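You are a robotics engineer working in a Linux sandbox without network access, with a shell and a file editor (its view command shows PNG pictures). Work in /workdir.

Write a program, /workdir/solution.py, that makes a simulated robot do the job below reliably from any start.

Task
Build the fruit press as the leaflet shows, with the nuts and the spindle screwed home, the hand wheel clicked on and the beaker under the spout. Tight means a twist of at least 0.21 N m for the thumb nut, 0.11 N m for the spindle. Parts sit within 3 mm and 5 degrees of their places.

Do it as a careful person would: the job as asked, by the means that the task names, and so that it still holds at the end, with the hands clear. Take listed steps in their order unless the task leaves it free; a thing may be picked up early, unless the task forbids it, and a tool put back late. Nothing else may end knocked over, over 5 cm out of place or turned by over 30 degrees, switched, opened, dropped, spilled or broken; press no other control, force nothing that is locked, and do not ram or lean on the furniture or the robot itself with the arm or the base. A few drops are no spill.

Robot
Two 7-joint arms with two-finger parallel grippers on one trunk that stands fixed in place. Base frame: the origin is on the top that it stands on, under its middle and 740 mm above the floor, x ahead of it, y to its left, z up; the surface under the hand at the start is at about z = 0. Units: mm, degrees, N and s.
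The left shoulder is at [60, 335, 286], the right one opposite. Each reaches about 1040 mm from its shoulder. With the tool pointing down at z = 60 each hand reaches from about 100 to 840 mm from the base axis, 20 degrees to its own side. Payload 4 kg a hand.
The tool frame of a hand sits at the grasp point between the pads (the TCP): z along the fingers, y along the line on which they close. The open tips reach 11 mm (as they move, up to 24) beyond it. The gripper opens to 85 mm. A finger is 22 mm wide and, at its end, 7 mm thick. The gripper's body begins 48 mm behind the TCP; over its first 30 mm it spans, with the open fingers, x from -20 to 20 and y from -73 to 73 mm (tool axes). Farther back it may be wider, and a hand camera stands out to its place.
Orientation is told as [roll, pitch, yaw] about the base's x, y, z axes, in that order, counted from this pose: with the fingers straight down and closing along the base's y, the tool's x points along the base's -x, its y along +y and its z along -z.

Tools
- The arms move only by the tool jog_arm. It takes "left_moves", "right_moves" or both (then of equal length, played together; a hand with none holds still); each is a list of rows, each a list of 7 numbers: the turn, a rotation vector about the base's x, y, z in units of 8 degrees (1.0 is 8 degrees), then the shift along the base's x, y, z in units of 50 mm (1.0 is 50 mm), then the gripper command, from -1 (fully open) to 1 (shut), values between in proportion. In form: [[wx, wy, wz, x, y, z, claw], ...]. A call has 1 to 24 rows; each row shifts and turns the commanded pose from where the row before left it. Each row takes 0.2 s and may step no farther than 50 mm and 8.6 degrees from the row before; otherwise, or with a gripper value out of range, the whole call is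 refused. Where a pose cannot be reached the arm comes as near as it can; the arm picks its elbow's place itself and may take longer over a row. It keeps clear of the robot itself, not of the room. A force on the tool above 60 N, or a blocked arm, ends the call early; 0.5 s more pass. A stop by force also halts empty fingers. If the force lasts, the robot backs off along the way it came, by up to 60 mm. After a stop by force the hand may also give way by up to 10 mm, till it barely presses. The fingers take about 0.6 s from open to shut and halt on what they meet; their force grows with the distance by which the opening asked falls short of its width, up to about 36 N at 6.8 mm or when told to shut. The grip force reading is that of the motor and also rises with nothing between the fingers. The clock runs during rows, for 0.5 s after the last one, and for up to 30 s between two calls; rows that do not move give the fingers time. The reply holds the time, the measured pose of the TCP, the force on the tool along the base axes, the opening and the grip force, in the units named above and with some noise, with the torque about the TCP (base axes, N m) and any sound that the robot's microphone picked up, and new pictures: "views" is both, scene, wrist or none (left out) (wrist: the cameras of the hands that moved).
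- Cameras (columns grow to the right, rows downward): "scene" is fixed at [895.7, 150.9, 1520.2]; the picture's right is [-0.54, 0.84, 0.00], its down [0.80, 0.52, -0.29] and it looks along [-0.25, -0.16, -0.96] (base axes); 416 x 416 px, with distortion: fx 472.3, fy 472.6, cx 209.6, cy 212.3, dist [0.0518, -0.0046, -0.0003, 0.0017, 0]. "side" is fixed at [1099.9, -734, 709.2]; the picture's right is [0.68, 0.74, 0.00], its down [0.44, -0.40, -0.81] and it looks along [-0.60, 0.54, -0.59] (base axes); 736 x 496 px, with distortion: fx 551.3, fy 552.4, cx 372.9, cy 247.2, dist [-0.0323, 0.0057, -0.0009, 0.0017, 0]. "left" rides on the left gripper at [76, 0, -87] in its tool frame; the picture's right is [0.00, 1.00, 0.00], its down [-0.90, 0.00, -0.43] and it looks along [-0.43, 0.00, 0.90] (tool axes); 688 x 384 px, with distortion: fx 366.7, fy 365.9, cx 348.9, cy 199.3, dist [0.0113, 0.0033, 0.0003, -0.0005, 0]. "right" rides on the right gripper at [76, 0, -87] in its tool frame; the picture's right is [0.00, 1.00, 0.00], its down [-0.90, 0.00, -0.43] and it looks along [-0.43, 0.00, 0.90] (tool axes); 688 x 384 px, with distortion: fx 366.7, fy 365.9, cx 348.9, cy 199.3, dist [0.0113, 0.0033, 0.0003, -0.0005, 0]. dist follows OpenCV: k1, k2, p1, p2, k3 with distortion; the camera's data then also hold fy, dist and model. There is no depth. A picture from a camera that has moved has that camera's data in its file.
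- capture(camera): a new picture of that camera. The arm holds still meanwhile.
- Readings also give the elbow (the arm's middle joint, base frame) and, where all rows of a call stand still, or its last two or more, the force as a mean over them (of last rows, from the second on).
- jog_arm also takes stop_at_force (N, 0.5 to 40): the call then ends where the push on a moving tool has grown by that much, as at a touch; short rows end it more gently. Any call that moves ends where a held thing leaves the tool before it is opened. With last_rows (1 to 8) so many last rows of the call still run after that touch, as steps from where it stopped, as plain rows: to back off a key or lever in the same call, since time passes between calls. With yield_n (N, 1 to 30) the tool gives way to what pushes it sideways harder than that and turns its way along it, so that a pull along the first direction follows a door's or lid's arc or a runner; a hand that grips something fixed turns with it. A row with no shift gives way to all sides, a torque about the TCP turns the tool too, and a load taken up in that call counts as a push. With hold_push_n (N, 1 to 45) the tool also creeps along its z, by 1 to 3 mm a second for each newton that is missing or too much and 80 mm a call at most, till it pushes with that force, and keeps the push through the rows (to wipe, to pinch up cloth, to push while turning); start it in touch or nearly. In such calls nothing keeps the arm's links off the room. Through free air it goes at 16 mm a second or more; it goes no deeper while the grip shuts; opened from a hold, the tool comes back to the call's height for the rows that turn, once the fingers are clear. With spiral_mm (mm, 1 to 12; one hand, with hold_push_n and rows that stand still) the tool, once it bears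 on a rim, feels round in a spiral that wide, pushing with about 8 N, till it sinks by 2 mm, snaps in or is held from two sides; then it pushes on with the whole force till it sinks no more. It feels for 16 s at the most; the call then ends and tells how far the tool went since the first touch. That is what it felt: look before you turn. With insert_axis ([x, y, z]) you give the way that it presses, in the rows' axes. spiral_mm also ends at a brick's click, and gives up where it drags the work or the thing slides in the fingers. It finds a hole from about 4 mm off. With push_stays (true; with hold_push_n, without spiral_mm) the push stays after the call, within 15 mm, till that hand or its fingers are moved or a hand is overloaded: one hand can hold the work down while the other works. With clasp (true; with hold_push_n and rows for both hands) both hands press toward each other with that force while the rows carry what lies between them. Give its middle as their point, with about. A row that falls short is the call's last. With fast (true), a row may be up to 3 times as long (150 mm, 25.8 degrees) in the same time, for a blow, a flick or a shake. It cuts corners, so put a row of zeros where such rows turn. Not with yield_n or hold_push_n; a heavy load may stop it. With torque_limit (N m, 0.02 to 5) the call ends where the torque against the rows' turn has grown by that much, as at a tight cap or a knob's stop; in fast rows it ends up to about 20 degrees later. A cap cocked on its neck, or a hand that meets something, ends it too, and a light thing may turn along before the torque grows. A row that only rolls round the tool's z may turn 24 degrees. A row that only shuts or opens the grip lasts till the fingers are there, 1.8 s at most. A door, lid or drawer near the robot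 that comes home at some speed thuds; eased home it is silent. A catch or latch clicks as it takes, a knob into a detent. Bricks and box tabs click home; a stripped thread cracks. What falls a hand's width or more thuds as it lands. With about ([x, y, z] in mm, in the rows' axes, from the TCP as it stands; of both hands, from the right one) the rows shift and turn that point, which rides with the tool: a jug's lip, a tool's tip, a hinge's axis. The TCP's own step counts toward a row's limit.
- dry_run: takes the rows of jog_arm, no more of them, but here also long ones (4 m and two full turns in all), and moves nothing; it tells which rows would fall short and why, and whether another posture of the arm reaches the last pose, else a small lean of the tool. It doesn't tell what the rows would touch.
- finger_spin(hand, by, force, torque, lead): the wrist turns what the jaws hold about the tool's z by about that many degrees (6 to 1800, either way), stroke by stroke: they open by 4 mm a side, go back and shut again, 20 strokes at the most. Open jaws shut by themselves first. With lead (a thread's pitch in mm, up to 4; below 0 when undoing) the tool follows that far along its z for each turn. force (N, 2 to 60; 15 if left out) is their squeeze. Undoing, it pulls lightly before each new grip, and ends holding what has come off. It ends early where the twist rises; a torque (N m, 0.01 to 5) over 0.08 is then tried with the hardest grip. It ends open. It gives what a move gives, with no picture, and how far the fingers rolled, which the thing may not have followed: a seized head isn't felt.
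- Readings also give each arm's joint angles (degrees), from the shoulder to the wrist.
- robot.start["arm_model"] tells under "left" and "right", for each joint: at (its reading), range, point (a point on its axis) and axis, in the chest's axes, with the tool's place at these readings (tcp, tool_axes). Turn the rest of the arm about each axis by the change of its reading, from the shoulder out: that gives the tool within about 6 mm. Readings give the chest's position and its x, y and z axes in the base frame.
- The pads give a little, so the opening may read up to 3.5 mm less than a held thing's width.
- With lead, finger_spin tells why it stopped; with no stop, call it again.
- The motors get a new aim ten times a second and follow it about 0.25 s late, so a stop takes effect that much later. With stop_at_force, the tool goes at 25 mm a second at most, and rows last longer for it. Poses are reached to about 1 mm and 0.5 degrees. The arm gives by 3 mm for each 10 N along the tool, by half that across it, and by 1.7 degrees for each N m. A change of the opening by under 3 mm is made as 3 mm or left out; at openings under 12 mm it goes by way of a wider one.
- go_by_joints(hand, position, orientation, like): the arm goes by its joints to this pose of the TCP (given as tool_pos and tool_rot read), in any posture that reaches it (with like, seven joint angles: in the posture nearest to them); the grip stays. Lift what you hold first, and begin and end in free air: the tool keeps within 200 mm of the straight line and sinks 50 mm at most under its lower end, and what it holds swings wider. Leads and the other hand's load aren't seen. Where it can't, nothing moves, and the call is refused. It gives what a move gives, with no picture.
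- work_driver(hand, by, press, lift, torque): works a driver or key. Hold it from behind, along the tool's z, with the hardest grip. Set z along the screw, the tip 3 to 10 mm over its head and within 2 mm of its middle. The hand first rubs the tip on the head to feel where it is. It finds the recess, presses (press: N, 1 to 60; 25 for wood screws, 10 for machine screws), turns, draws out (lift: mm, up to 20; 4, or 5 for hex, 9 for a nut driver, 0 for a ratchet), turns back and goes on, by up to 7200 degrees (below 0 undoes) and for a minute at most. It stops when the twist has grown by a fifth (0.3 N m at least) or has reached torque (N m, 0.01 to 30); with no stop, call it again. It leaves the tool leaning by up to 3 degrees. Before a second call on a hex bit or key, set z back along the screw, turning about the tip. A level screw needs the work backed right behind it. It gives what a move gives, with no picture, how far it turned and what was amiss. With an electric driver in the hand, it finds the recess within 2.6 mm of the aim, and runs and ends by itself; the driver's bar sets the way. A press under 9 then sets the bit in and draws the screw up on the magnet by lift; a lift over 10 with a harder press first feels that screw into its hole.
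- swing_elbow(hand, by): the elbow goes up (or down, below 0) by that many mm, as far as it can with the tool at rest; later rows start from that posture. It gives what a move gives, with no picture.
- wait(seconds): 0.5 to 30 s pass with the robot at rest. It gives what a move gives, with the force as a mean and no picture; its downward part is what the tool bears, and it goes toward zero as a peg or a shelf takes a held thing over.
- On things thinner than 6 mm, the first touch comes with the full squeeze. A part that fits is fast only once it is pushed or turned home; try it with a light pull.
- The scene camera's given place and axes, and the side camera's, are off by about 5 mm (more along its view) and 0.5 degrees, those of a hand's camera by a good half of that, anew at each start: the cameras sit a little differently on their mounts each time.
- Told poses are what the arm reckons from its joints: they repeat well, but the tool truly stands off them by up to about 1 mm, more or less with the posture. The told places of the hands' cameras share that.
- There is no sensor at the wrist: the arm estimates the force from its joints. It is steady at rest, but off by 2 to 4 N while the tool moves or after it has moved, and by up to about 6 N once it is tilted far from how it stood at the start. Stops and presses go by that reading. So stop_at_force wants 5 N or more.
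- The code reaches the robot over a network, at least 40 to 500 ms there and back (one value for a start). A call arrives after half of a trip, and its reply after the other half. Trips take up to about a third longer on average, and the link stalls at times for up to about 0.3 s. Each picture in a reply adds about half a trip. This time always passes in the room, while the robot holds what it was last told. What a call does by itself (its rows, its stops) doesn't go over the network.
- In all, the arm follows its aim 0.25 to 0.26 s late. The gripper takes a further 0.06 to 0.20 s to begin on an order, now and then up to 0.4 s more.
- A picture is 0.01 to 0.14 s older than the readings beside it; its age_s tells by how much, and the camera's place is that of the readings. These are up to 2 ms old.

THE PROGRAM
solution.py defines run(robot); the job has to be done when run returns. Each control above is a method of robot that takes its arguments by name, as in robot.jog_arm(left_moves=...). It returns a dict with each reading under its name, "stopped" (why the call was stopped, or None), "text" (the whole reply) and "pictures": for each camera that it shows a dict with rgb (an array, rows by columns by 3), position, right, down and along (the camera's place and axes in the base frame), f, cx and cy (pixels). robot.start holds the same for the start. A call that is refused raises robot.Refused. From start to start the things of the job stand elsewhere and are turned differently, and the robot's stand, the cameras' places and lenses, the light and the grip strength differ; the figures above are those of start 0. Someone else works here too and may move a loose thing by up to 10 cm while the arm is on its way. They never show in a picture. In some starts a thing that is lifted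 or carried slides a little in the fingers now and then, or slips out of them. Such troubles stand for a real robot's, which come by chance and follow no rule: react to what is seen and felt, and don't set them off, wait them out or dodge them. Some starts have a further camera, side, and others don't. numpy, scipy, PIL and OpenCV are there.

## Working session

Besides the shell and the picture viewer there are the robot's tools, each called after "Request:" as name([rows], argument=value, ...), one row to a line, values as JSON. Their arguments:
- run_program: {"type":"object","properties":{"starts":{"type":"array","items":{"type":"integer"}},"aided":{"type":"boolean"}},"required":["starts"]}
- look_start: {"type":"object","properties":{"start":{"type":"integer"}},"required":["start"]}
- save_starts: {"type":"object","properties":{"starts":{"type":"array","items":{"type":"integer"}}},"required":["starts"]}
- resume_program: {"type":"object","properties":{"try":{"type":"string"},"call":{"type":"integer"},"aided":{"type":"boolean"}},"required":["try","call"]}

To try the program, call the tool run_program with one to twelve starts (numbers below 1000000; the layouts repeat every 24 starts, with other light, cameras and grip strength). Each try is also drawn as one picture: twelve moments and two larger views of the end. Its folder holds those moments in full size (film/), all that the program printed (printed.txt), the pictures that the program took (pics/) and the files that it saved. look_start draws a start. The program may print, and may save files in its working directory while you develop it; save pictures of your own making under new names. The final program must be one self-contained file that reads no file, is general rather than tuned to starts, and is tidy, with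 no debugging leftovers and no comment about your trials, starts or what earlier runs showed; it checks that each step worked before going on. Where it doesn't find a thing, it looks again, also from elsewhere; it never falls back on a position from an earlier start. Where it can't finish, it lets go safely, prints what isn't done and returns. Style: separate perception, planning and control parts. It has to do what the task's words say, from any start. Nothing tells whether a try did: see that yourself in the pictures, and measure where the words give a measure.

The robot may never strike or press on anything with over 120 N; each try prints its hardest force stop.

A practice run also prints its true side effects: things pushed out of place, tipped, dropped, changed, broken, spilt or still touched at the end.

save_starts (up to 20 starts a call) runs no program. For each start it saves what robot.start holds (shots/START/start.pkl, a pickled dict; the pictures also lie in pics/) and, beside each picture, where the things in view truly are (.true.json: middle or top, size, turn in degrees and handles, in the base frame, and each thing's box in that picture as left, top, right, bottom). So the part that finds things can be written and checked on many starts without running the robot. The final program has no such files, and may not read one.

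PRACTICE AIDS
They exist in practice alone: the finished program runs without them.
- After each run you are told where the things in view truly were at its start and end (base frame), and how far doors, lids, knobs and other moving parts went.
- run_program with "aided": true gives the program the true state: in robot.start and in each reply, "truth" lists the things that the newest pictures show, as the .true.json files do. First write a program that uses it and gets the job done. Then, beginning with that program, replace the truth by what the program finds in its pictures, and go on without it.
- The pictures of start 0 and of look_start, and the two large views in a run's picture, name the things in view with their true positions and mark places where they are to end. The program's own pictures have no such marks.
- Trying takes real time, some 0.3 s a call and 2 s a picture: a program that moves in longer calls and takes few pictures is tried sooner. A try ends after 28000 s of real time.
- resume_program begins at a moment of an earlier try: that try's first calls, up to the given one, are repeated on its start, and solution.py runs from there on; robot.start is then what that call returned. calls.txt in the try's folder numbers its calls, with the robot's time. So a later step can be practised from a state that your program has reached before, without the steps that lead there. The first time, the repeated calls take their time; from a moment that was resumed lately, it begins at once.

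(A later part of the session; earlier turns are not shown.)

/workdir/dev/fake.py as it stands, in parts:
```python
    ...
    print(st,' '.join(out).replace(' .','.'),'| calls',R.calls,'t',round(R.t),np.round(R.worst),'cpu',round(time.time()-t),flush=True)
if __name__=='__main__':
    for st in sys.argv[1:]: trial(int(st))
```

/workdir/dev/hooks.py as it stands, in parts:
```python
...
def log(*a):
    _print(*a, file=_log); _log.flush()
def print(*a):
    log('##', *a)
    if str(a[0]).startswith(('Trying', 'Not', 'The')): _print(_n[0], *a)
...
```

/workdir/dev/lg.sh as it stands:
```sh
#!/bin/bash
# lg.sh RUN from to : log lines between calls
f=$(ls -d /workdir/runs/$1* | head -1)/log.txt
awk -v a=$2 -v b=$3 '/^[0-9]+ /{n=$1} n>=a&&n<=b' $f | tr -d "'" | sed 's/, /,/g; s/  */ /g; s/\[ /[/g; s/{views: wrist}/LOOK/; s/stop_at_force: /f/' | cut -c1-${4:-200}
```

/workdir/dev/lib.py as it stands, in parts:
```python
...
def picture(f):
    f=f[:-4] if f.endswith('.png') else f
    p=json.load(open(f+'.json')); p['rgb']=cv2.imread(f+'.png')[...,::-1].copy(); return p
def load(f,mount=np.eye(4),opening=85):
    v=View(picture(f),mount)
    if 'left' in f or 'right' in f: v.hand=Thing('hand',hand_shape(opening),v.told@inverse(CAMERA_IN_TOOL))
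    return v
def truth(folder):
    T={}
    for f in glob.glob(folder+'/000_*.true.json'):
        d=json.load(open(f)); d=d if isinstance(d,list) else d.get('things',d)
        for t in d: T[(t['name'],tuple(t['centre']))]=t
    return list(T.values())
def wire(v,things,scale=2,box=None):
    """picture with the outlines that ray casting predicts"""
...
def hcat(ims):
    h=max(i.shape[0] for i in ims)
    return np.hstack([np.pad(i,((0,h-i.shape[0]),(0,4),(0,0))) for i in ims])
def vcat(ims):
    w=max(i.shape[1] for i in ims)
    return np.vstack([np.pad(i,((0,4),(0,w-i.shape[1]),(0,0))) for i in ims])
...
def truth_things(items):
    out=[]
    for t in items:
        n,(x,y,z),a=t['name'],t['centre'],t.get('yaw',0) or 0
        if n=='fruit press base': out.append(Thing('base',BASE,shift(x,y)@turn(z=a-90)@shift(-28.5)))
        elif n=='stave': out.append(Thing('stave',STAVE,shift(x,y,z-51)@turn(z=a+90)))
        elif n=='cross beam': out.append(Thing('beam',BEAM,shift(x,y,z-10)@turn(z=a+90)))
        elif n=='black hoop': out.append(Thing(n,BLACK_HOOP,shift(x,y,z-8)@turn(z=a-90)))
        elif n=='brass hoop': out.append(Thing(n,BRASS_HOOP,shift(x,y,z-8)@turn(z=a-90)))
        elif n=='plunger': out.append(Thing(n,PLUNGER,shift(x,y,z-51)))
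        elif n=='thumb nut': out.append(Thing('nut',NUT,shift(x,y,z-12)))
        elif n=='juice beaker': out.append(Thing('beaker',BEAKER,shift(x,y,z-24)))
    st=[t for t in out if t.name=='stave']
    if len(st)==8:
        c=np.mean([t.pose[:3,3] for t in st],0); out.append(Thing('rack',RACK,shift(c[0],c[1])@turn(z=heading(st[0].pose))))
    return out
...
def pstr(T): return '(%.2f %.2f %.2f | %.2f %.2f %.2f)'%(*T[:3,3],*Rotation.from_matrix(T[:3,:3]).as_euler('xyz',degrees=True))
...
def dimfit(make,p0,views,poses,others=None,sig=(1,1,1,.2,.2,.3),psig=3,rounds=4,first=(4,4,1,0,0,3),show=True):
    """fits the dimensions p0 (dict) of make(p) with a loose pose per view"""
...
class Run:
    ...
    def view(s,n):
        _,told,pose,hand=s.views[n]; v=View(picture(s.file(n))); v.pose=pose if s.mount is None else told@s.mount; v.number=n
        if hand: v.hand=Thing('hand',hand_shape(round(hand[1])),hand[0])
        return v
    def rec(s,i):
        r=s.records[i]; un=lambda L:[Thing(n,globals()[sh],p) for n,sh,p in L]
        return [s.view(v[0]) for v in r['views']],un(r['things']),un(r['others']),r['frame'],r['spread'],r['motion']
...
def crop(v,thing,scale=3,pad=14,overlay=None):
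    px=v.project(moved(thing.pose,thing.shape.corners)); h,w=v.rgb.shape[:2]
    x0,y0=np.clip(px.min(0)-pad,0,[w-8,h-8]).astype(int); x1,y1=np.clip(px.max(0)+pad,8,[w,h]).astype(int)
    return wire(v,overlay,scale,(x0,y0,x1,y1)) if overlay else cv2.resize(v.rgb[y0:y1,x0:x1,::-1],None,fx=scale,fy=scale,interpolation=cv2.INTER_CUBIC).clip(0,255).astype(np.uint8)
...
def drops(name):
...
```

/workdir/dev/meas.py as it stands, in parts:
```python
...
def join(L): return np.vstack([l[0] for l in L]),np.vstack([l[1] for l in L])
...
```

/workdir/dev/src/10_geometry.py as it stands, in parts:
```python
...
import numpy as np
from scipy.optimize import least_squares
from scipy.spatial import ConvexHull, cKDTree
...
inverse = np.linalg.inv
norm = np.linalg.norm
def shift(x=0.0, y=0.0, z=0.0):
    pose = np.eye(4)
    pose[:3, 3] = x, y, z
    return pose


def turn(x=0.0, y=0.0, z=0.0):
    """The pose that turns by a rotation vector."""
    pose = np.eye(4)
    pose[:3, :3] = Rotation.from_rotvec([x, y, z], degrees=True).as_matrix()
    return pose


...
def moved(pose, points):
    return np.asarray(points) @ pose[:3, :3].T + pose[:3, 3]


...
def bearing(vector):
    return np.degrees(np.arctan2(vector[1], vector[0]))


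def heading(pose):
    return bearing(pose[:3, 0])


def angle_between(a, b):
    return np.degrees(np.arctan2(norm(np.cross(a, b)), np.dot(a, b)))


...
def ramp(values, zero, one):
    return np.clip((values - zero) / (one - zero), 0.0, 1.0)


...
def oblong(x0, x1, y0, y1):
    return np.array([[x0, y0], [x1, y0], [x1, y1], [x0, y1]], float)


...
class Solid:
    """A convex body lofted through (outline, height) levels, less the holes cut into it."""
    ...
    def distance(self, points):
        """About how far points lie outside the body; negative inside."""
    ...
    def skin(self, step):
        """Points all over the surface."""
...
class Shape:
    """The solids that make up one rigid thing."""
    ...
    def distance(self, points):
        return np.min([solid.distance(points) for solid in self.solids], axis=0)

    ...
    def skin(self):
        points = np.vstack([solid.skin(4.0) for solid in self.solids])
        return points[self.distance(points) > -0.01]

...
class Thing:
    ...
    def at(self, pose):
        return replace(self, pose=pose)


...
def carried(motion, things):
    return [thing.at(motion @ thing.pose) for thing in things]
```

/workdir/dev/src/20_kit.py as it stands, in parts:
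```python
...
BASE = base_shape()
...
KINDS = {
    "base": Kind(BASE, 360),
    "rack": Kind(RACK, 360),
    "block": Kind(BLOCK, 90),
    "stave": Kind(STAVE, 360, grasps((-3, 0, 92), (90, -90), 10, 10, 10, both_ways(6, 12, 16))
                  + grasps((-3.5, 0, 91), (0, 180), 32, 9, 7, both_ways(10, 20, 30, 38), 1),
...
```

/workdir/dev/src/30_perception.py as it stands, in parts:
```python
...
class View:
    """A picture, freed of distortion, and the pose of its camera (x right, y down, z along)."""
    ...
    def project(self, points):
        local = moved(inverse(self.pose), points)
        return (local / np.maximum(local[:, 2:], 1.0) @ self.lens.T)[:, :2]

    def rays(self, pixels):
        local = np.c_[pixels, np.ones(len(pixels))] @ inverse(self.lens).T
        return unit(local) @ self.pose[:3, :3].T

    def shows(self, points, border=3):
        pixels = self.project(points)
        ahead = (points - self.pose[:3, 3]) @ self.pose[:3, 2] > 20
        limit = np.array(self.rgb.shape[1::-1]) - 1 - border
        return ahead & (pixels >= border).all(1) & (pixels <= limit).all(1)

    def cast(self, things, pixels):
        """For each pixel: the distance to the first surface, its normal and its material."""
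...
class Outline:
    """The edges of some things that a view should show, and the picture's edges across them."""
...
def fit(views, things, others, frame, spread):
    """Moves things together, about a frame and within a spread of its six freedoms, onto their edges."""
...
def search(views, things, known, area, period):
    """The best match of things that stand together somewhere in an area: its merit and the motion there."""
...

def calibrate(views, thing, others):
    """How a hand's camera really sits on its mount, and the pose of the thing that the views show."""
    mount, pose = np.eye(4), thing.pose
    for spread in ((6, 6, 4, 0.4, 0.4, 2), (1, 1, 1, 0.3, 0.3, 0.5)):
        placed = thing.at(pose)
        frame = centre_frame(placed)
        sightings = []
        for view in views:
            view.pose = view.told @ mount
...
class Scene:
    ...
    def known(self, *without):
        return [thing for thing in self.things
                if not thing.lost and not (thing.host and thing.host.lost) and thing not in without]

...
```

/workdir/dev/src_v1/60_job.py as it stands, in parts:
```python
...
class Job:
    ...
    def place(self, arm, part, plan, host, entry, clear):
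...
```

```bash
cd /workdir/dev; ./lg.sh 014_start38 60 88 330 | grep -v "fit#\|TRUE" | cut -c1-330 | tail -32; head -5 ../runs/014_start38/calls.txt | cut -c1-300; python3 - <<'E'
import pickle
s=pickle.load(open('/workdir/shots/14/start.pkl','rb'))
print({k:v for k,v in s.items() if k not in('pictures','arm_model','text')})
for side in ('left','right'):
    print(side)
    m=s['arm_model'][side]
    for k,v in m.items():
        if isinstance(v,list) and isinstance(v[0],dict):
            for j in v: print('  ',j)
        else: print('  ',k,v)
E
```

```text
60 t185 l jog15 p[583.3,-103.5,295.9] r[-30.2,16.2,82.4] F[-0.2,-1.0,0.9] w85.2 j7=56 
61 t186 l jog1 LOOK p[583.4,-103.9,295.8] r[-30.2,16.3,82.5] F[0.1,-0.6,0.9] w85.2 j7=56 
62 t190 l jog17 p[658.7,-145.3,174.9] r[-0.1,19.9,179.6] F[0.1,-0.1,0.7] w59.2 j7=-35 
63 t191 l jog1 LOOK p[658.5,-145.6,175.4] r[0.0,19.9,179.5] F[-0.1,-0.3,0.1] w59.2 j7=-35 
64 t193 l jog4 p[657.1,-147.1,140.6] r[0.0,20.4,179.6] F[0.8,-0.8,1.6] w39.1 j7=-34 
65 t194 l jog1 LOOK p[657.7,-146.9,141.3] r[0.1,20.4,179.6] F[0.5,-0.8,1.4] w39.1 j7=-34 
66 t197 l jog7 {f9} p[658.0,-145.8,109.9] r[0.0,20.4,179.6] F[0.2,0.5,1.5] w39.1 j7=-34 
67 t198 l jog1 p[658.0,-145.8,110.5] r[0.1,20.4,179.6] F[0.1,0.6,1.7] w31.6 j7=-34 
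## grip stave 31.6
68 t200 l jog4 p[658.3,-145.8,142.7] r[0.1,20.4,179.6] F[0.9,-0.8,-2.1] w31.6 j7=-34 
69 t203 l jog11 p[598.4,12.5,294.7] r[2.5,22.7,-177.1] F[-0.2,-1.0,-0.8] w31.6 j7=-23 
70 t205 l jog8 p[509.3,250.2,295.4] r[0.2,20.2,-173.9] F[0.6,-0.6,0.2] w48.4 j7=-12 heard: thud
DROP stave [517.4 250.9 190. ]
71 t207 l jog4 p[509.5,249.5,335.1] r[0.2,20.2,-173.9] F[-1.0,-0.9,-0.2] w85.2 j7=-14 
72 t209 l jog6 p[486.3,256.5,409.7] r[0.0,25.5,169.6] F[1.1,-1.0,-0.4] w85.2 j7=-4 
73 t210 l jog1 LOOK p[486.4,256.5,409.4] r[-0.1,25.5,169.7] F[1.2,-0.8,-0.2] w85.2 j7=-4 
74 t213 l jog13 p[579.8,324.1,314.7] r[-0.1,0.2,-130.5] F[-1.1,-1.8,0.6] w85.2 j7=-27 
75 t214 l jog1 LOOK p[579.5,323.7,315.0] r[-0.1,0.2,-130.6] F[-0.9,-1.7,0.8] w85.2 j7=-27 
76 t218 l jog14 p[418.4,330.9,302.1] r[5.1,-6.3,-50.8] F[1.5,-0.5,-0.6] w85.2 j7=-88 
77 t218 l jog1 LOOK p[418.6,330.9,302.2] r[5.1,-6.2,-50.9] F[1.5,-0.5,-0.7] w85.2 j7=-88 
78 t224 l jog24 p[405.6,252.7,301.4] r[-4.8,6.5,130.4] F[0.4,0.7,0.5] w85.2 j7=25 
79 t228 l jog14 p[397.3,208.5,301.9] r[-5.1,-6.3,29.9] F[-0.4,1.6,-0.3] w85.2 j7=87 
80 t228 l jog1 LOOK p[397.2,208.6,301.9] r[-5.1,-6.3,30.1] F[-0.5,1.2,-0.5] w85.2 j7=87 
81 t232 l jog14 p[550.0,159.8,314.8] r[0.1,0.0,109.8] F[-1.1,0.1,0.8] w85.2 j7=29 
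82 t233 l jog1 LOOK p[549.9,159.9,314.8] r[0.0,0.1,109.7] F[-1.1,0.4,0.9] w85.2 j7=29 
83 t236 l jog19 p[618.5,77.9,257.3] r[-7.6,-3.2,64.8] F[-0.9,0.2,1.5] w59.2 j7=56 left hand out of reach,approached as far as the arm can: row 9 (row 9: joint 1 at its end (1 is at the shoulder); short by 18.0 mm and 7.0 degrees)
84 t237 l jog1 LOOK p[618.7,78.2,258.4] r[-7.6,-3.2,64.9] F[-0.2,-0.1,1.1] w59.2 j7=56 
85 t238 l jog12 p[621.1,75.4,254.0] r[-8.1,-3.4,62.9] F[-0.8,0.3,-0.8] w39.1 j7=58 left hand out of reach,approached as far as the arm can: row 2 (row 2: joint 1 at its end (1 is at the shoulder); short by 14.0 mm and 4.0 degrees)
86 t239 l jog1 LOOK p[621.2,75.4,253.8] r[-8.1,-3.4,62.9] F[-0.6,0.4,-0.6] w39.1 j7=58 
87 t240 l jog12 p[623.0,74.6,253.0] r[-8.5,-3.5,62.0] F[0.1,0.3,-0.8] w39.1 j7=58 left hand out of reach,approached as far as the arm can: row 1 (row 1: joint 1 at its end (1 is at the shoulder); short by 5.0 mm and 2.0 degrees)
88 t241 l jog12 p[624.5,74.5,251.9] r[-8.5,-3.6,61.6] F[-1.0,0.1,-0.7] w39.1 j7=59 left hand out of reach,approached as far as the arm can: row 1 (row 1: joint 1 at its end (1 is at the shoulder); short by 4.0 mm and 1.0 degrees)
1 1.5 s jog_arm
2 7.0 s jog_arm
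3 7.8 s jog_arm
4 9.5 s jog_arm
5 15.0 s jog_arm
{'stopped': None, 'time_s': 0.0, 'left_tool_pos': [404.6, 479.1, 375.8], 'left_tool_rot': [0.0, 0.0, 0.0], 'left_contact_force': [0.0, 0.0, 0.0], 'left_wrist_torque': [0.0, 0.0, 0.0], 'left_grip_width': 85.3, 'left_grasp_force': 0.0, 'left_joint angles': [10.7, 9.2, 41.6, 85.8, -6.1, 87.3, -149.2], 'left_elbow': [130.9, 324.0, 701.0], 'right_tool_pos': [373.2, 49.2, 351.5], 'right_tool_rot': [0.4, 0.1, 0.0], 'right_contact_force': [0.0, 0.0, 0.0], 'right_wrist_torque': [0.0, 0.0, 0.0], 'right_grip_width': 85.3, 'right_grasp_force': 0.1, 'right_joint angles': [52.4, 24.7, 4.0, 66.6, -2.0, 88.6, 131.2], 'right_elbow': [171.9, -194.2, 668.1], 'chest position': [-0.2, -0.1, 285.9], 'chest axes': [[1.0, 0.0004, 0.0], [-0.0004, 1.0, 0.0], [0.0, 0.0, 1.0]]}
left
   at [10.66, 9.2, 41.61, 85.76, -6.12, 87.35, -149.15]
   range [[-175.0, 175.0], [-126.0, 126.0], [-175.0, 175.0], [2.0, 145.0], [-175.0, 175.0], [-117.0, 117.0], [-175.0, 175.0]]
   point [[60.0, 330.0, -128.3], [61.0, 335.3, 0.0], [95.2, 335.3, 207.7], [131.5, 323.6, 414.7], [313.4, 425.0, 404.4], [404.4, 479.2, 399.5], [404.5, 479.0, 232.0]]
   axis [[0.0, 0.0, -1.0], [0.1849, 0.9828, 0.0], [0.1571, -0.0296, 0.9871], [-0.5059, 0.856, 0.1062], [0.8574, 0.5125, -0.0463], [-0.5131, 0.8583, -0.0003], [0.0002, -0.0003, -1.0]]
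   slides [False, False, False, False, False, False, False]
   tcp [404.5, 478.9, 90.0]
   tool_axes [[-1.0, -0.0004, -0.0002], [-0.0004, 1.0, -0.0003], [0.0002, -0.0003, -1.0]]
right
   at [52.45, 24.67, 4.03, 66.59, -2.0, 88.56, 131.22]
   range [[-175.0, 175.0], [-126.0, 126.0], [-175.0, 175.0], [2.0, 145.0], [-175.0, 175.0], [-117.0, 117.0], [-175.0, 175.0]]
   point [[60.0, -330.0, -128.3], [64.3, -333.3, 0.0], [122.8, -267.5, 191.2], [171.6, -193.7, 382.2], [304.2, -32.9, 377.6], [373.9, 46.9, 375.4], [373.5, 48.1, 208.0]]
   axis [[0.0, 0.0, 1.0], [-0.7928, 0.6095, 0.0], [-0.2544, -0.3309, -0.9087], [-0.7519, 0.6586, -0.0293], [-0.6592, -0.7517, 0.021], [-0.7518, 0.6594, 0.0056], [0.0015, -0.0068, 1.0]]
   slides [False, False, False, False, False, False, False]
   tcp [373.3, 49.1, 65.9]
   tool_axes [[-1.0, 0.0007, 0.0015], [0.0007, 1.0, 0.0068], [-0.0015, 0.0068, -1.0]]
```

```bash
cd /workdir/dev; cat > t21.py <<'E'
from lib import *
ims=[]
for r in ('013_start24','013_start25','013_start29','014_start36'):
    d=glob.glob('/workdir/runs/'+r)[0]; f=sorted(glob.glob(d+'/pics/*scene.png'))[1]
    ims.append(cv2.imread(f))
ims2=[cv2.resize(cv2.imread(f'/workdir/runs/{r}/pics/000_side.png'),None,fx=.75,fy=.75,interpolation=cv2.INTER_AREA) for r in ('013_start24','013_start25','014_start36')]
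cv2.imwrite('/workdir/tmp/a.png',vcat([hcat(ims),hcat(ims2)]))
E
python3 t21.py
```

```text
(no output)
```

View /workdir/tmp/a.png

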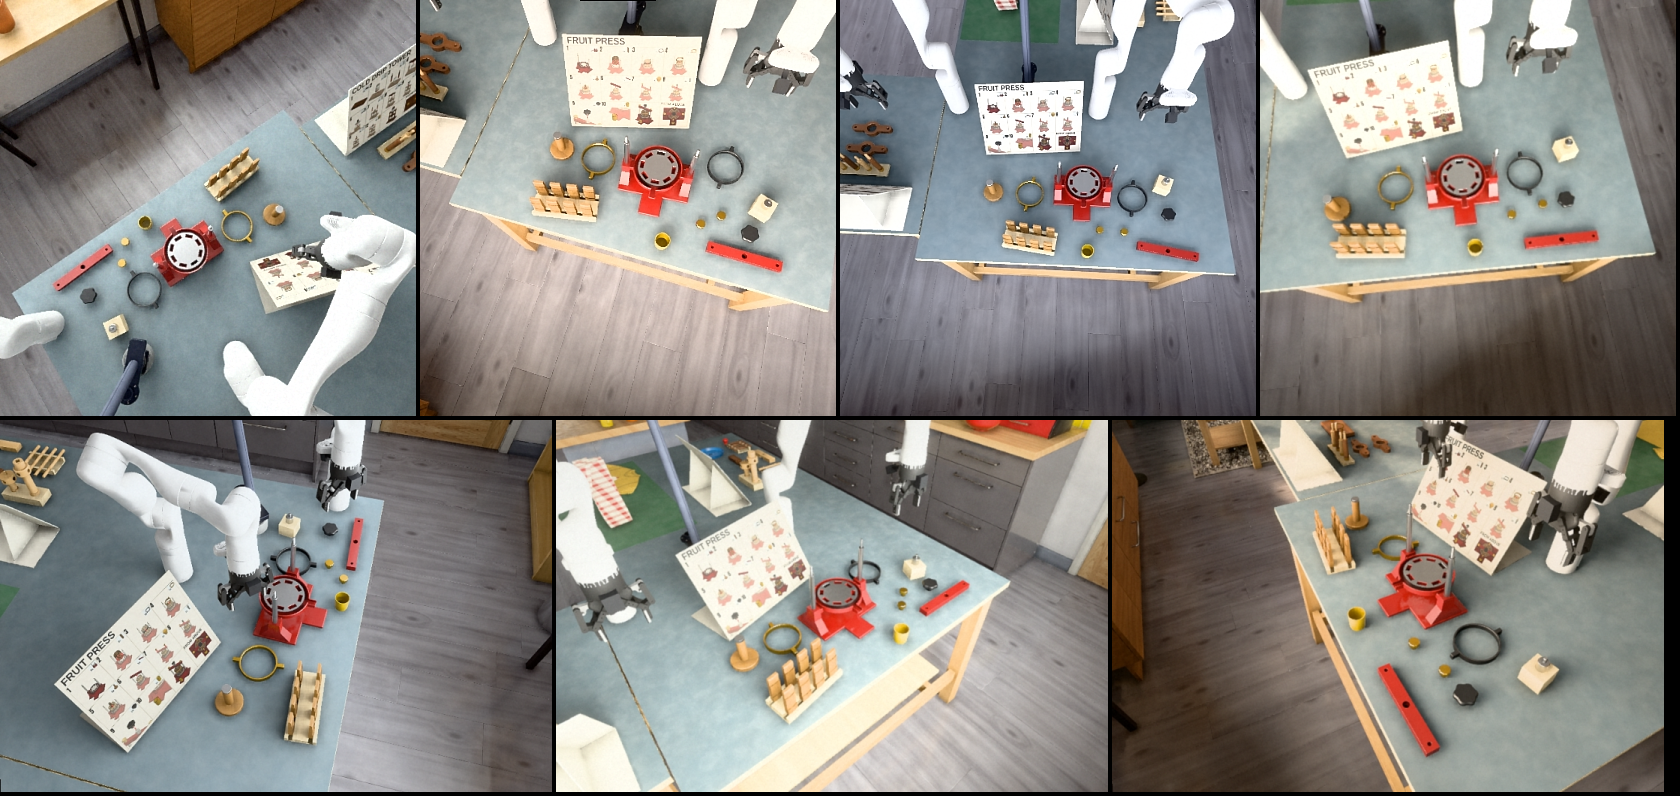

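```bash
cd /workdir/dev; cat > t22.py <<'E'
from lib import *
f=sorted(glob.glob('/workdir/runs/013_start25/pics/*scene.png'))[1]
v=View(picture(f))
px=np.array([[142,34],[281,37],[272,128],[150,125]],float)
pts=cv2.undistortPoints(px[:,None],v.lens,np.array(picture(f)['dist']),P=v.lens)[:,0]
r=v.rays(pts); o=v.pose[:3,3]
B=[o+r[i]*(3-o[2])/r[i,2] for i in (3,2)]; print(B,norm(B[0]-B[1]))
for h in (200,230,260):
    T=[o+r[i]*(h-o[2])/r[i,2] for i in (0,1)]; print(h,T,norm(T[0]-T[1]))
mid=(B[0]+B[1])/2; P=shift(mid[0],mid[1])@turn(z=bearing(B[1]-B[0])-90)
def make(p): return Shape(Solid('pale',(oblong(-p.d,0,-p.w,p.w),0),(oblong(-p.d,-p.d+p.t,-p.w,p.w),p.h)))
views=[v,View(picture('/workdir/runs/013_start25/pics/000_side'))]
sh,ps=dimfit(make,dict(d=170,w=195,h=240,t=4),views,[P,P],sig=(3,3,3,.3,.3,.5),psig=20,rounds=6,first=(10,10,5,0,0,3))
cv2.imwrite('/workdir/tmp/a.png',hcat([wire(v,[Thing('e',sh,p)],2 if i==0 else 1) for i,(v,p) in enumerate(zip(views,ps))]))
E
python3 t22.py
```

```text
[array([ 402.94, -114.48,    3.  ]), array([297.65, 311.15,   3.  ])] 438.46090600597546
200 [array([ 201.58, -174.75,  200.  ]), array([ 93.9 , 260.11, 200.  ])] 447.98869496666043
230 [array([ 228.05, -160.03,  230.  ]), array([123.85, 260.76, 230.  ])] 433.49693213616683
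260 [array([ 254.52, -145.32,  260.  ]), array([153.81, 261.4 , 260.  ])] 419.0051693056731
support 0.70 d=154.42(2.60) w=192.20(0.69) h=255.85(2.61) t=-0.02(0.63)
   (349.76 113.42 6.82 | -0.04 -0.09 13.83)
   (340.64 87.38 -2.74 | 0.14 0.15 14.68)
```

View /workdir/tmp/a.png

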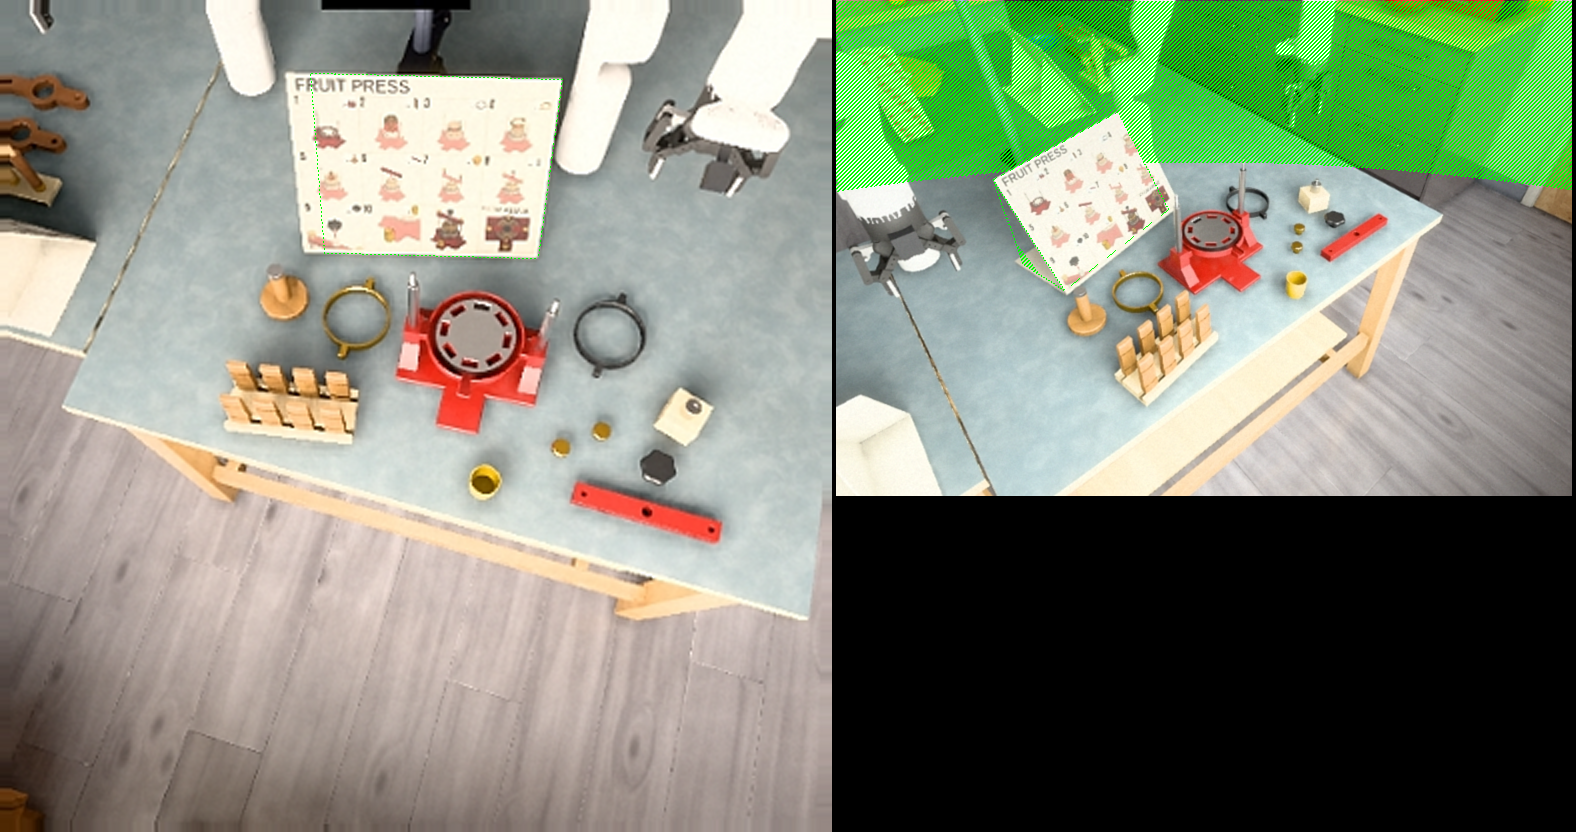

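```bash
cd /workdir/dev; cat > t22.py <<'E'
from lib import *
import lib
def make(p): return Shape(Solid('pale',(oblong(-4,0,-p.w,p.w),p.b),(oblong(-p.d,-p.d+4,-p.w,p.w),p.h)))
sh=make(type('P',(),dict(d=180,w=215,h=240,b=10)))
V=[];P=[]
for d in sorted(glob.glob('/workdir/runs/01[34]_*')):
    f=sorted(glob.glob(d+'/pics/*scene.png'))[1]; v=View(picture(f)); t=Thing('e',sh,np.eye(4)); t0=time.time()
    m,mo=search([v],[t],[],(0,600,-600,500),360)
    print(d[-11:],round(m,2),pstr(mo),round(time.time()-t0))
    if m>.5 and len(V)<14:
        V.append(v);P.append(mo)
        if os.path.exists(d+'/pics/000_side.png'):
            s=View(picture(d+'/pics/000_side'))
            if s.shows(moved(mo,sh.corners)).all(): V.append(s);P.append(mo)
sh,ps=dimfit(make,dict(d=180,w=215,h=240,b=10),V,P,sig=(3,3,2,.3,.3,.5),psig=10,rounds=6,first=(8,8,3,0,0,2),show=False)
E
python3 t22.py
```

```text
013_start24 0.41 (284.64 -541.88 0.00 | 0.00 0.00 -155.13) 5
013_start25 0.74 (355.91 95.73 0.00 | 0.00 0.00 13.95) 6
013_start26 0.5 (201.97 -33.45 0.00 | 0.00 0.00 177.58) 6
013_start28 0.69 (319.67 -36.76 0.00 | 0.00 0.00 -16.24) 6
013_start29 0.8 (300.03 35.88 0.00 | 0.00 0.00 5.39) 6
013_start30 0.64 (309.76 79.56 0.00 | 0.00 0.00 3.44) 6
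013_start31 0.68 (318.41 12.03 0.00 | 0.00 0.00 12.48) 6
013_start32 0.72 (36.34 -46.15 0.00 | 0.00 0.00 178.99) 5
014_start24 0.41 (284.61 -541.99 0.00 | 0.00 0.00 -155.17) 6
014_start28 0.69 (319.66 -36.76 0.00 | 0.00 0.00 -16.24) 6
014_start33 0.73 (384.71 61.71 0.00 | 0.00 0.00 3.76) 5
014_start34 0.72 (319.07 50.42 0.00 | 0.00 0.00 4.87) 5
014_start35 0.66 (360.56 -86.97 0.00 | 0.00 0.00 5.38) 5
014_start36 0.72 (329.08 67.96 0.00 | 0.00 0.00 9.93) 5
014_start37 0.62 (365.16 -68.94 0.00 | 0.00 0.00 -3.46) 5
014_start38 0.64 (331.88 22.75 0.00 | 0.00 0.00 -0.24) 5
014_start39 0.44 (350.61 -34.57 0.00 | 0.00 0.00 -14.20) 4
014_start40 0.61 (-8.10 93.56 0.00 | 0.00 0.00 -172.88) 4
014_start41 0.62 (291.33 42.70 0.00 | 0.00 0.00 6.93) 5
014_start42 0.67 (395.78 -109.59 0.00 | 0.00 0.00 8.74) 4
support 0.63 d=163.21(0.81) w=212.98(0.29) h=252.49(1.00) b=-2.94(1.34)
```

```bash
cd /workdir/dev; cat > t22.py <<'E'
from lib import *
import lib
sh=Shape(Solid('pale',(oblong(-4,0,-213,213),0),(oblong(-165,-161,-213,213),252)))
def go(d,files,B):
    out=[]
    for f in files:
        v=View(picture(f)); t=Thing('e',sh,turn(z=heading(B)-35)); x,y=B[:2,3]
        m,mo=search([v],[t],[Thing('b',BASE,B)],(x-540,x+540,y-540,y+540),70)
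        if mo is not None:
            P=inverse(B)@mo@t.pose; out.append('%s %.2f (%4.0f %4.0f %3.0f)'%(f[-9:-4],m,*P[:2,3],heading(P)))
    print(d[-11:],' | '.join(out),flush=True)
for d in sorted(glob.glob('/workdir/runs/01[34]_*'))[int(sys.argv[1])::2]:
    B=[t for t in truth_things(truth('/workdir/shots/%d/pics'%(int(d[-2:])%24))) if t.name=='base'][0].pose
    go(d,sorted(glob.glob(d+'/pics/*scene.png'))[:2]+glob.glob(d+'/pics/000_side.png'),B)
E
python3 t22.py 0 > /tmp/o0 & python3 t22.py 1 > /tmp/o1; wait; sort /tmp/o0 /tmp/o1
```

```text
013_start24 scene 0.55 (-205 -368 -17) | scene 0.44 ( 128 -739   2) | _side 0.72 (-215 -369 -17)
013_start25 scene 0.75 (-181 -134  10) | scene 0.74 (-181 -134  10) | _side 0.59 (-177 -123  11)
013_start26 scene 0.57 (-257 -212 -15) | scene 0.57 (-257 -212 -15) | _side 0.35 ( 200 -605 -20)
013_start28 scene 0.61 (-213 -309 -16) | scene 0.72 (-213 -309 -16) | _side 0.71 (-218 -305 -16)
013_start29 scene 0.81 (-181 -223   5) | scene 0.81 (-181 -223   5) | _side 0.67 (-181 -207   5)
013_start30 scene 0.74 (-224 -191   5) | scene 0.74 (-224 -191   5) | _side 0.38 (-219 -199   3)
013_start31 scene 0.69 (-132 -259  20) | scene 0.69 (-132 -260  20) | _side 0.41 (-125 -277  20)
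013_start32 scene 0.64 (-156 -326  -2) | scene 0.64 (-156 -326  -2) | _side 0.51 (-155 -343  -1)
014_start24 scene 0.55 (-205 -368 -17) | scene 0.45 ( 342  300   2) | _side 0.72 (-215 -369 -17)
014_start28 scene 0.61 (-213 -309 -16) | scene 0.72 (-213 -309 -16) | _side 0.71 (-218 -305 -16)
014_start33 scene 0.67 (-178 -159  -6) | scene 0.74 (-178 -159  -6) | _side 0.40 ( 201 -485 -14)
014_start34 scene 0.77 (-147 -234  16) | scene 0.76 (-147 -234  16) | _side 0.41 ( 494  199  11)
014_start35 scene 0.60 (-173 -321   4) | scene 0.67 (-173 -321   4) | _side 0.65 (-166 -309   3)
014_start36 scene 0.63 (-195 -186   9) | scene 0.72 (-195 -186   9) | _side 0.54 ( 499  282  -1)
014_start37 scene 0.60 (-162 -306  -7) | scene 0.70 (-163 -306  -6) | _side 0.58 (-164 -298  -6)
014_start38 scene 0.62 (-163 -206  -7) | scene 0.78 (-163 -206  -7) | _side 0.60 (-160 -198  -7)
014_start39 scene 0.63 (-194 -284 -14) | scene 0.63 (-194 -284 -14) | _side 0.62 (-196 -295 -15)
014_start40 scene 0.40 ( 466  109 -10) | scene 0.40 ( 466  109 -10) | _side 0.56 (-261 -143   3)
014_start41 scene 0.59 (-216 -233  13) | scene 0.58 (-216 -233  13) | _side 0.63 (-223 -239  13)
014_start42 scene 0.78 (-112 -370   8) | scene 0.78 (-112 -369   8) | _side 0.77 (-119 -369   8)
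```

```bash
cd /workdir/dev; python3 - <<'E'
p='src/10_geometry.py'; s=open(p).read()
s=s.replace('from scipy.optimize','from scipy.ndimage import gaussian_filter\nfrom scipy.optimize')
open(p,'w').write(s)
p='src/30_perception.py'; s=open(p).read()
new='''TINTS = 48, 48, 24


def tint_of(colours):
    """The cell of each colour in a table of hues and brightnesses."""
    red, green, blue = np.moveaxis(colours + 8, -1, 0)
    shares = (ramp((red - green) / (red + green), -0.2, 0.6), ramp((green - blue) / (green + blue), -0.25, 0.8),
              ramp(np.log(red + green + blue), 3.5, 6.7))
    return np.ravel_multi_index([(share * (size - 1)).round().astype(int) for share, size in zip(shares, TINTS)], TINTS)


def tint_shares(colours):
    """How common each tint is among some colours."""
    counts = np.bincount(tint_of(colours), minlength=np.prod(TINTS)).reshape(TINTS)
    return gaussian_filter(counts / max(len(colours), 1), (0.8, 0.8, 1.3), mode="nearest").ravel() + 2e-6


def colours_of(view, thing, others):
    """The colours in which a view shows a thing."""
    points = thing.skin[view.shows(thing.skin)]
    pixels = view.project(points)
    depth, normal, _ = view.cast([thing] + others, pixels)
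    seen = (np.abs(depth - norm(points - view.pose[:3, 3], axis=1)) < 1) & ((normal * view.rays(pixels)).sum(1) < -0.3)
    return view.rgb[pixels[seen, 1].round().astype(int), pixels[seen, 0].round().astype(int)]


class Volume:
    """The space round a place: how much each cell looks like a stray part, and how far it is from what is known."""

    CELL, SIZE = 4.0, (160, 160, 72)

    def __init__(self, views, colours, known, place):
        self.origin = np.r_[place[:2] - self.CELL * np.array(self.SIZE[:2]) / 2, -8]
        self.cells = self.origin + self.CELL * np.indices(self.SIZE).reshape(3, -1).T
        self.room = self.cells[:, 2].copy()
        for thing in known:
            corners = moved(thing.pose, thing.shape.corners)
            near = ((self.cells > corners.min(0) - 12) & (self.cells < corners.max(0) + 12)).all(1)
            self.room[near] = np.minimum(self.room[near], thing.distance(self.cells[near]))
        self.likeness = np.mean([self._odds(view, tint_shares(colours), known) for view in views], axis=0)

    def _odds(self, view, shares, known):
        colours = cv2.GaussianBlur(view.rgb, (0, 0), 0.7)[::2, ::2]
        pixels = 2 * np.indices(colours.shape[:2]).reshape(2, -1).T[:, ::-1]
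        depth, _, material = view.cast(known, pixels)
        colours = colours.reshape(-1, 3)
        tints, odds = tint_of(colours), np.zeros(len(pixels))
        for name in set(material):
            here = material == name
            odds[here] = np.log(shares[tints[here]] / tint_shares(colours[here])[tints[here]])
        columns, rows = (view.project(self.cells) / 2).round().astype(int).T
        shown = view.shows(self.cells)
        index = np.where(shown, rows * ((view.rgb.shape[1] + 1) // 2) + columns, 0)
        shown &= norm(self.cells - view.pose[:3, 3], axis=1) < depth[index] + 3
        return np.clip(odds[index] / 1.5, -1.5, 1) * shown

    def merit(self, points, rotations, places):
        """How well a part, given by some points, fills the volume and rests in it at each of many poses."""
        cells = (np.einsum("nij,kj->nki", rotations.as_matrix(), points) + (places - self.origin)[:, None]) / self.CELL
        index = np.ravel_multi_index(np.moveaxis(cells.round().astype(int), -1, 0), self.SIZE, mode="clip")
        room = self.room[index]
        return (self.likeness[index].mean(1) - 0.3 * np.maximum(-room - 1, 0).mean(1)
                - 0.02 * np.maximum(room.min(1) - 3, 0))

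    def poses(self, shape, count):
        """The poses of a shape that fill the volume best."""
        chance = np.random.default_rng(0)
        points = chance.choice(shape.skin, 120) - shape.middle
        weights = np.maximum(self.likeness - 0.15, 1e-3) ** 3 * (self.room > 0) * (self.room < 40)
        rotations = Rotation.random(100000, chance)
        places = (chance.choice(self.cells, len(rotations), p=weights / weights.sum())
                  - rotations.apply(chance.choice(points, len(rotations))))
        best = np.argsort(-self.merit(points[:30], rotations, places))[:300]
        rotations, places = rotations[best], places[best]
        merits = self.merit(points, rotations, places)
        for stride in np.geomspace(6, 0.7, 250):
            turned = Rotation.from_rotvec(chance.normal(size=places.shape) * stride / shape.radius) * rotations
            shifted = places + chance.normal(size=places.shape) * stride * 0.6
            trial = self.merit(points, turned, shifted)
            better = trial > merits
            merits[better], places[better] = trial[better], shifted[better]
            rotations = Rotation.from_quat(np.where(better[:, None], turned.as_quat(), rotations.as_quat()))
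        poses = []
        for index in np.argsort(-merits)[:100]:
            pose = shift(*places[index]) @ turn(*rotations[index].as_rotvec(degrees=True)) @ shift(*-shape.middle)
            if len(poses) < count and all(unlike(shape, pose, other) > 3 for _, other in poses):
                poses.append((merits[index], pose))
        return poses


def unlike(shape, pose, other):
    """How far the surface of a shape at one pose stands out of the shape at another."""
    return shape.distance(moved(inverse(other) @ pose, shape.skin[::5])).max()


def hunt(views, part, colours, known, place):
    """The likeliest pose of a part that may lie anyhow round a place, and the fit that backs it."""
    def fitted(pose, views, reach):
        frame = pose @ shift(*part.shape.middle)
        sway = min(np.degrees(1.5 * reach / part.shape.radius), 3 * reach)
        spread = reach, reach, reach, sway, sway, sway if KINDS[part.name].period else 0
        found = fit(views, [part.at(pose)], known, frame, spread)
        return found, found.motion @ pose

    poses = Volume(views, colours, known, place).poses(part.shape, 10)
    print("hull", [round(m, 2) for m, _ in poses])
    middle = shift(*part.shape.middle)
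    starts = [pose for merit, pose in poses if merit > poses[0][0] - 0.25]
    found, pose = max((fitted(pose, views, 3) for pose in starts), key=lambda pair: pair[0].weight)
    flips = [pose @ middle @ turn(*axis * 180) @ inverse(middle) for axis in np.eye(3)]
    return max((fitted(pose, views, 2) for pose in [pose] + flips), key=lambda pair: pair[0].weight)


def calibrate('''
s=s.replace('def calibrate(',new,1)
open(p,'w').write(s)
E
cat > t23.py <<'E'
from lib import *
import lib
TN={'stave':'stave','nut':'thumb nut','beam':'cross beam','beaker':'juice beaker'}
def part_colours(R,d):
    n=d['views'][0][0]; ids=[i for i,r in enumerate(R.records) if r['things'][0][0]==d['name'] and n-14<r['views'][0][0]<n and r['support']>.3]
    C=[]
    for i in ids:
        V,T,O,fr,sp,mo=R.rec(i); C.append(colours_of(V[0],carried(mo,T)[0],O))
    return np.vstack(C)
if __name__=='__main__':
  for s in sys.argv[2:]:
    R,D=drops('014_start'+s); extra=[]; ims=[]; res=[]
    for i,d in enumerate(D):
        if sys.argv[1]!='all' and d['name'] not in sys.argv[1].split(','): continue
        t0=time.time(); part=Thing(d['name'],KINDS[d['name']].shape,np.eye(4)); out=[]
        lib.print=lambda *a:out.append(a[1][:4])
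        f,P=hunt(d['V'][1:],part,part_colours(R,d),d['K']+extra,d['at'][:3,3]); p=part.at(P)
        tr=[t for t in d['truth'] if t['name']==TN.get(d['name'],d['name'])]
        t=min(tr,key=lambda t:norm(t['centre']-p.middle)) if tr else None
        print(f"{s}.{i} {d['name']:8} sup {f.support:.2f} ext {f.extent:4.0f} mid {p.middle.round()} tilt {angle_between(P[:3,2],[0,0,1]):3.0f} |", f"err {norm(t['centre']-p.middle):.0f} tilt {t.get('tilt')}" if t else '', np.array(out[0]), round(time.time()-t0),'s',flush=True)
        if f.support>.4: extra.append(p)
        res.append((i,P,f.support))
        v=min(d['V'][1:],key=lambda v:-Outline(v,[p],d['K'],1).weights.sum()); im=crop(v,p,2,14,[p]+d['K']); cv2.putText(im,f'{s}.{i}',(3,14),0,.5,(255,0,255),2); ims.append(im)
    if ims: cv2.imwrite(f'/workdir/tmp/h{s}.png',hcat(ims)); pickle.dump(res,open(f'/workdir/tmp/h{s}.pkl','wb'))
E
export OMP_NUM_THREADS=1 OPENBLAS_NUM_THREADS=1; (timeout 560 python3 t23.py all 34 > /tmp/o0 2>&1 & timeout 560 python3 t23.py all 35 > /tmp/o1 2>&1; wait); cat /tmp/o0 /tmp/o1
```

```text
34.0 stave    sup 0.79 ext  270 mid [624. 162.   7.] tilt  90 | err 2 tilt 90 [0.69 0.69 0.69 0.68] 9 s
34.1 stave    sup 0.83 ext  354 mid [699. 200.   5.] tilt  94 | err 3 tilt 94 [0.99 0.98 0.98 0.98] 12 s
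34.2 stave    sup 0.27 ext  114 mid [493. -67.  60.] tilt  22 | err 186 tilt 0 [0.34 0.33 0.33 0.32] 9 s
34.3 stave    sup 0.71 ext  476 mid [629. -99.  17.] tilt 101 | err 3 tilt 105 [0.96 0.96 0.96 0.96] 9 s
34.4 spindle  sup 0.51 ext  257 mid [464. 593.  40.] tilt   0 |  [0.28 0.27 0.27 0.25] 8 s
34.5 beam     sup 0.62 ext   21 mid [572. 329.  84.] tilt  43 | err 312 tilt 0 [0.02 0.02 0.02 0.02] 8 s
34.6 plunger  sup 0.62 ext  487 mid [356.  27.  25.] tilt 108 | err 4 tilt 107 [0.75 0.75 0.75 0.74] 10 s
34.7 wheel    sup 0.69 ext  276 mid [526. 475.  18.] tilt  46 |  [0.13 0.12 0.12 0.12] 9 s
34.8 black hoop sup 0.65 ext  653 mid [445. 509.   7.] tilt   0 | err 2 tilt 0 [0.87 0.86 0.84 0.83] 9 s
35.0 stave    sup 0.44 ext  241 mid [572.  79.   9.] tilt  90 | err 13 tilt 89 [0.89 0.89 0.89 0.88] 10 s
35.1 stave    sup 0.28 ext  139 mid [543.  68.  30.] tilt  51 | err 29 tilt 89 [0.11 0.11 0.1  0.1 ] 11 s
35.2 stave    sup 0.25 ext  336 mid [539. 307. 119.] tilt  30 | err 29 tilt 4 [0.45 0.43 0.42 0.41] 11 s
35.3 beam     sup 0.27 ext   48 mid [467. 318.  57.] tilt  86 | err 345 tilt 0 [0.04 0.03 0.03 0.03] 8 s
35.4 nut      sup 0.78 ext  174 mid [669. 414.  12.] tilt   1 | err 0 tilt 0 [0.86 0.84 0.84 0.83] 8 s
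35.5 nut      sup 0.75 ext  152 mid [680. 387.  12.] tilt  67 | err 1 tilt 67 [0.79 0.78 0.76 0.76] 8 s
35.6 wheel    sup 0.38 ext  106 mid [611.  10.  18.] tilt  55 |  [0.07 0.06 0.06 0.06] 9 s
35.7 spindle  sup 0.17 ext   81 mid [336. 850.   9.] tilt  93 |  [0.2 0.2 0.2 0.2] 6 s
```

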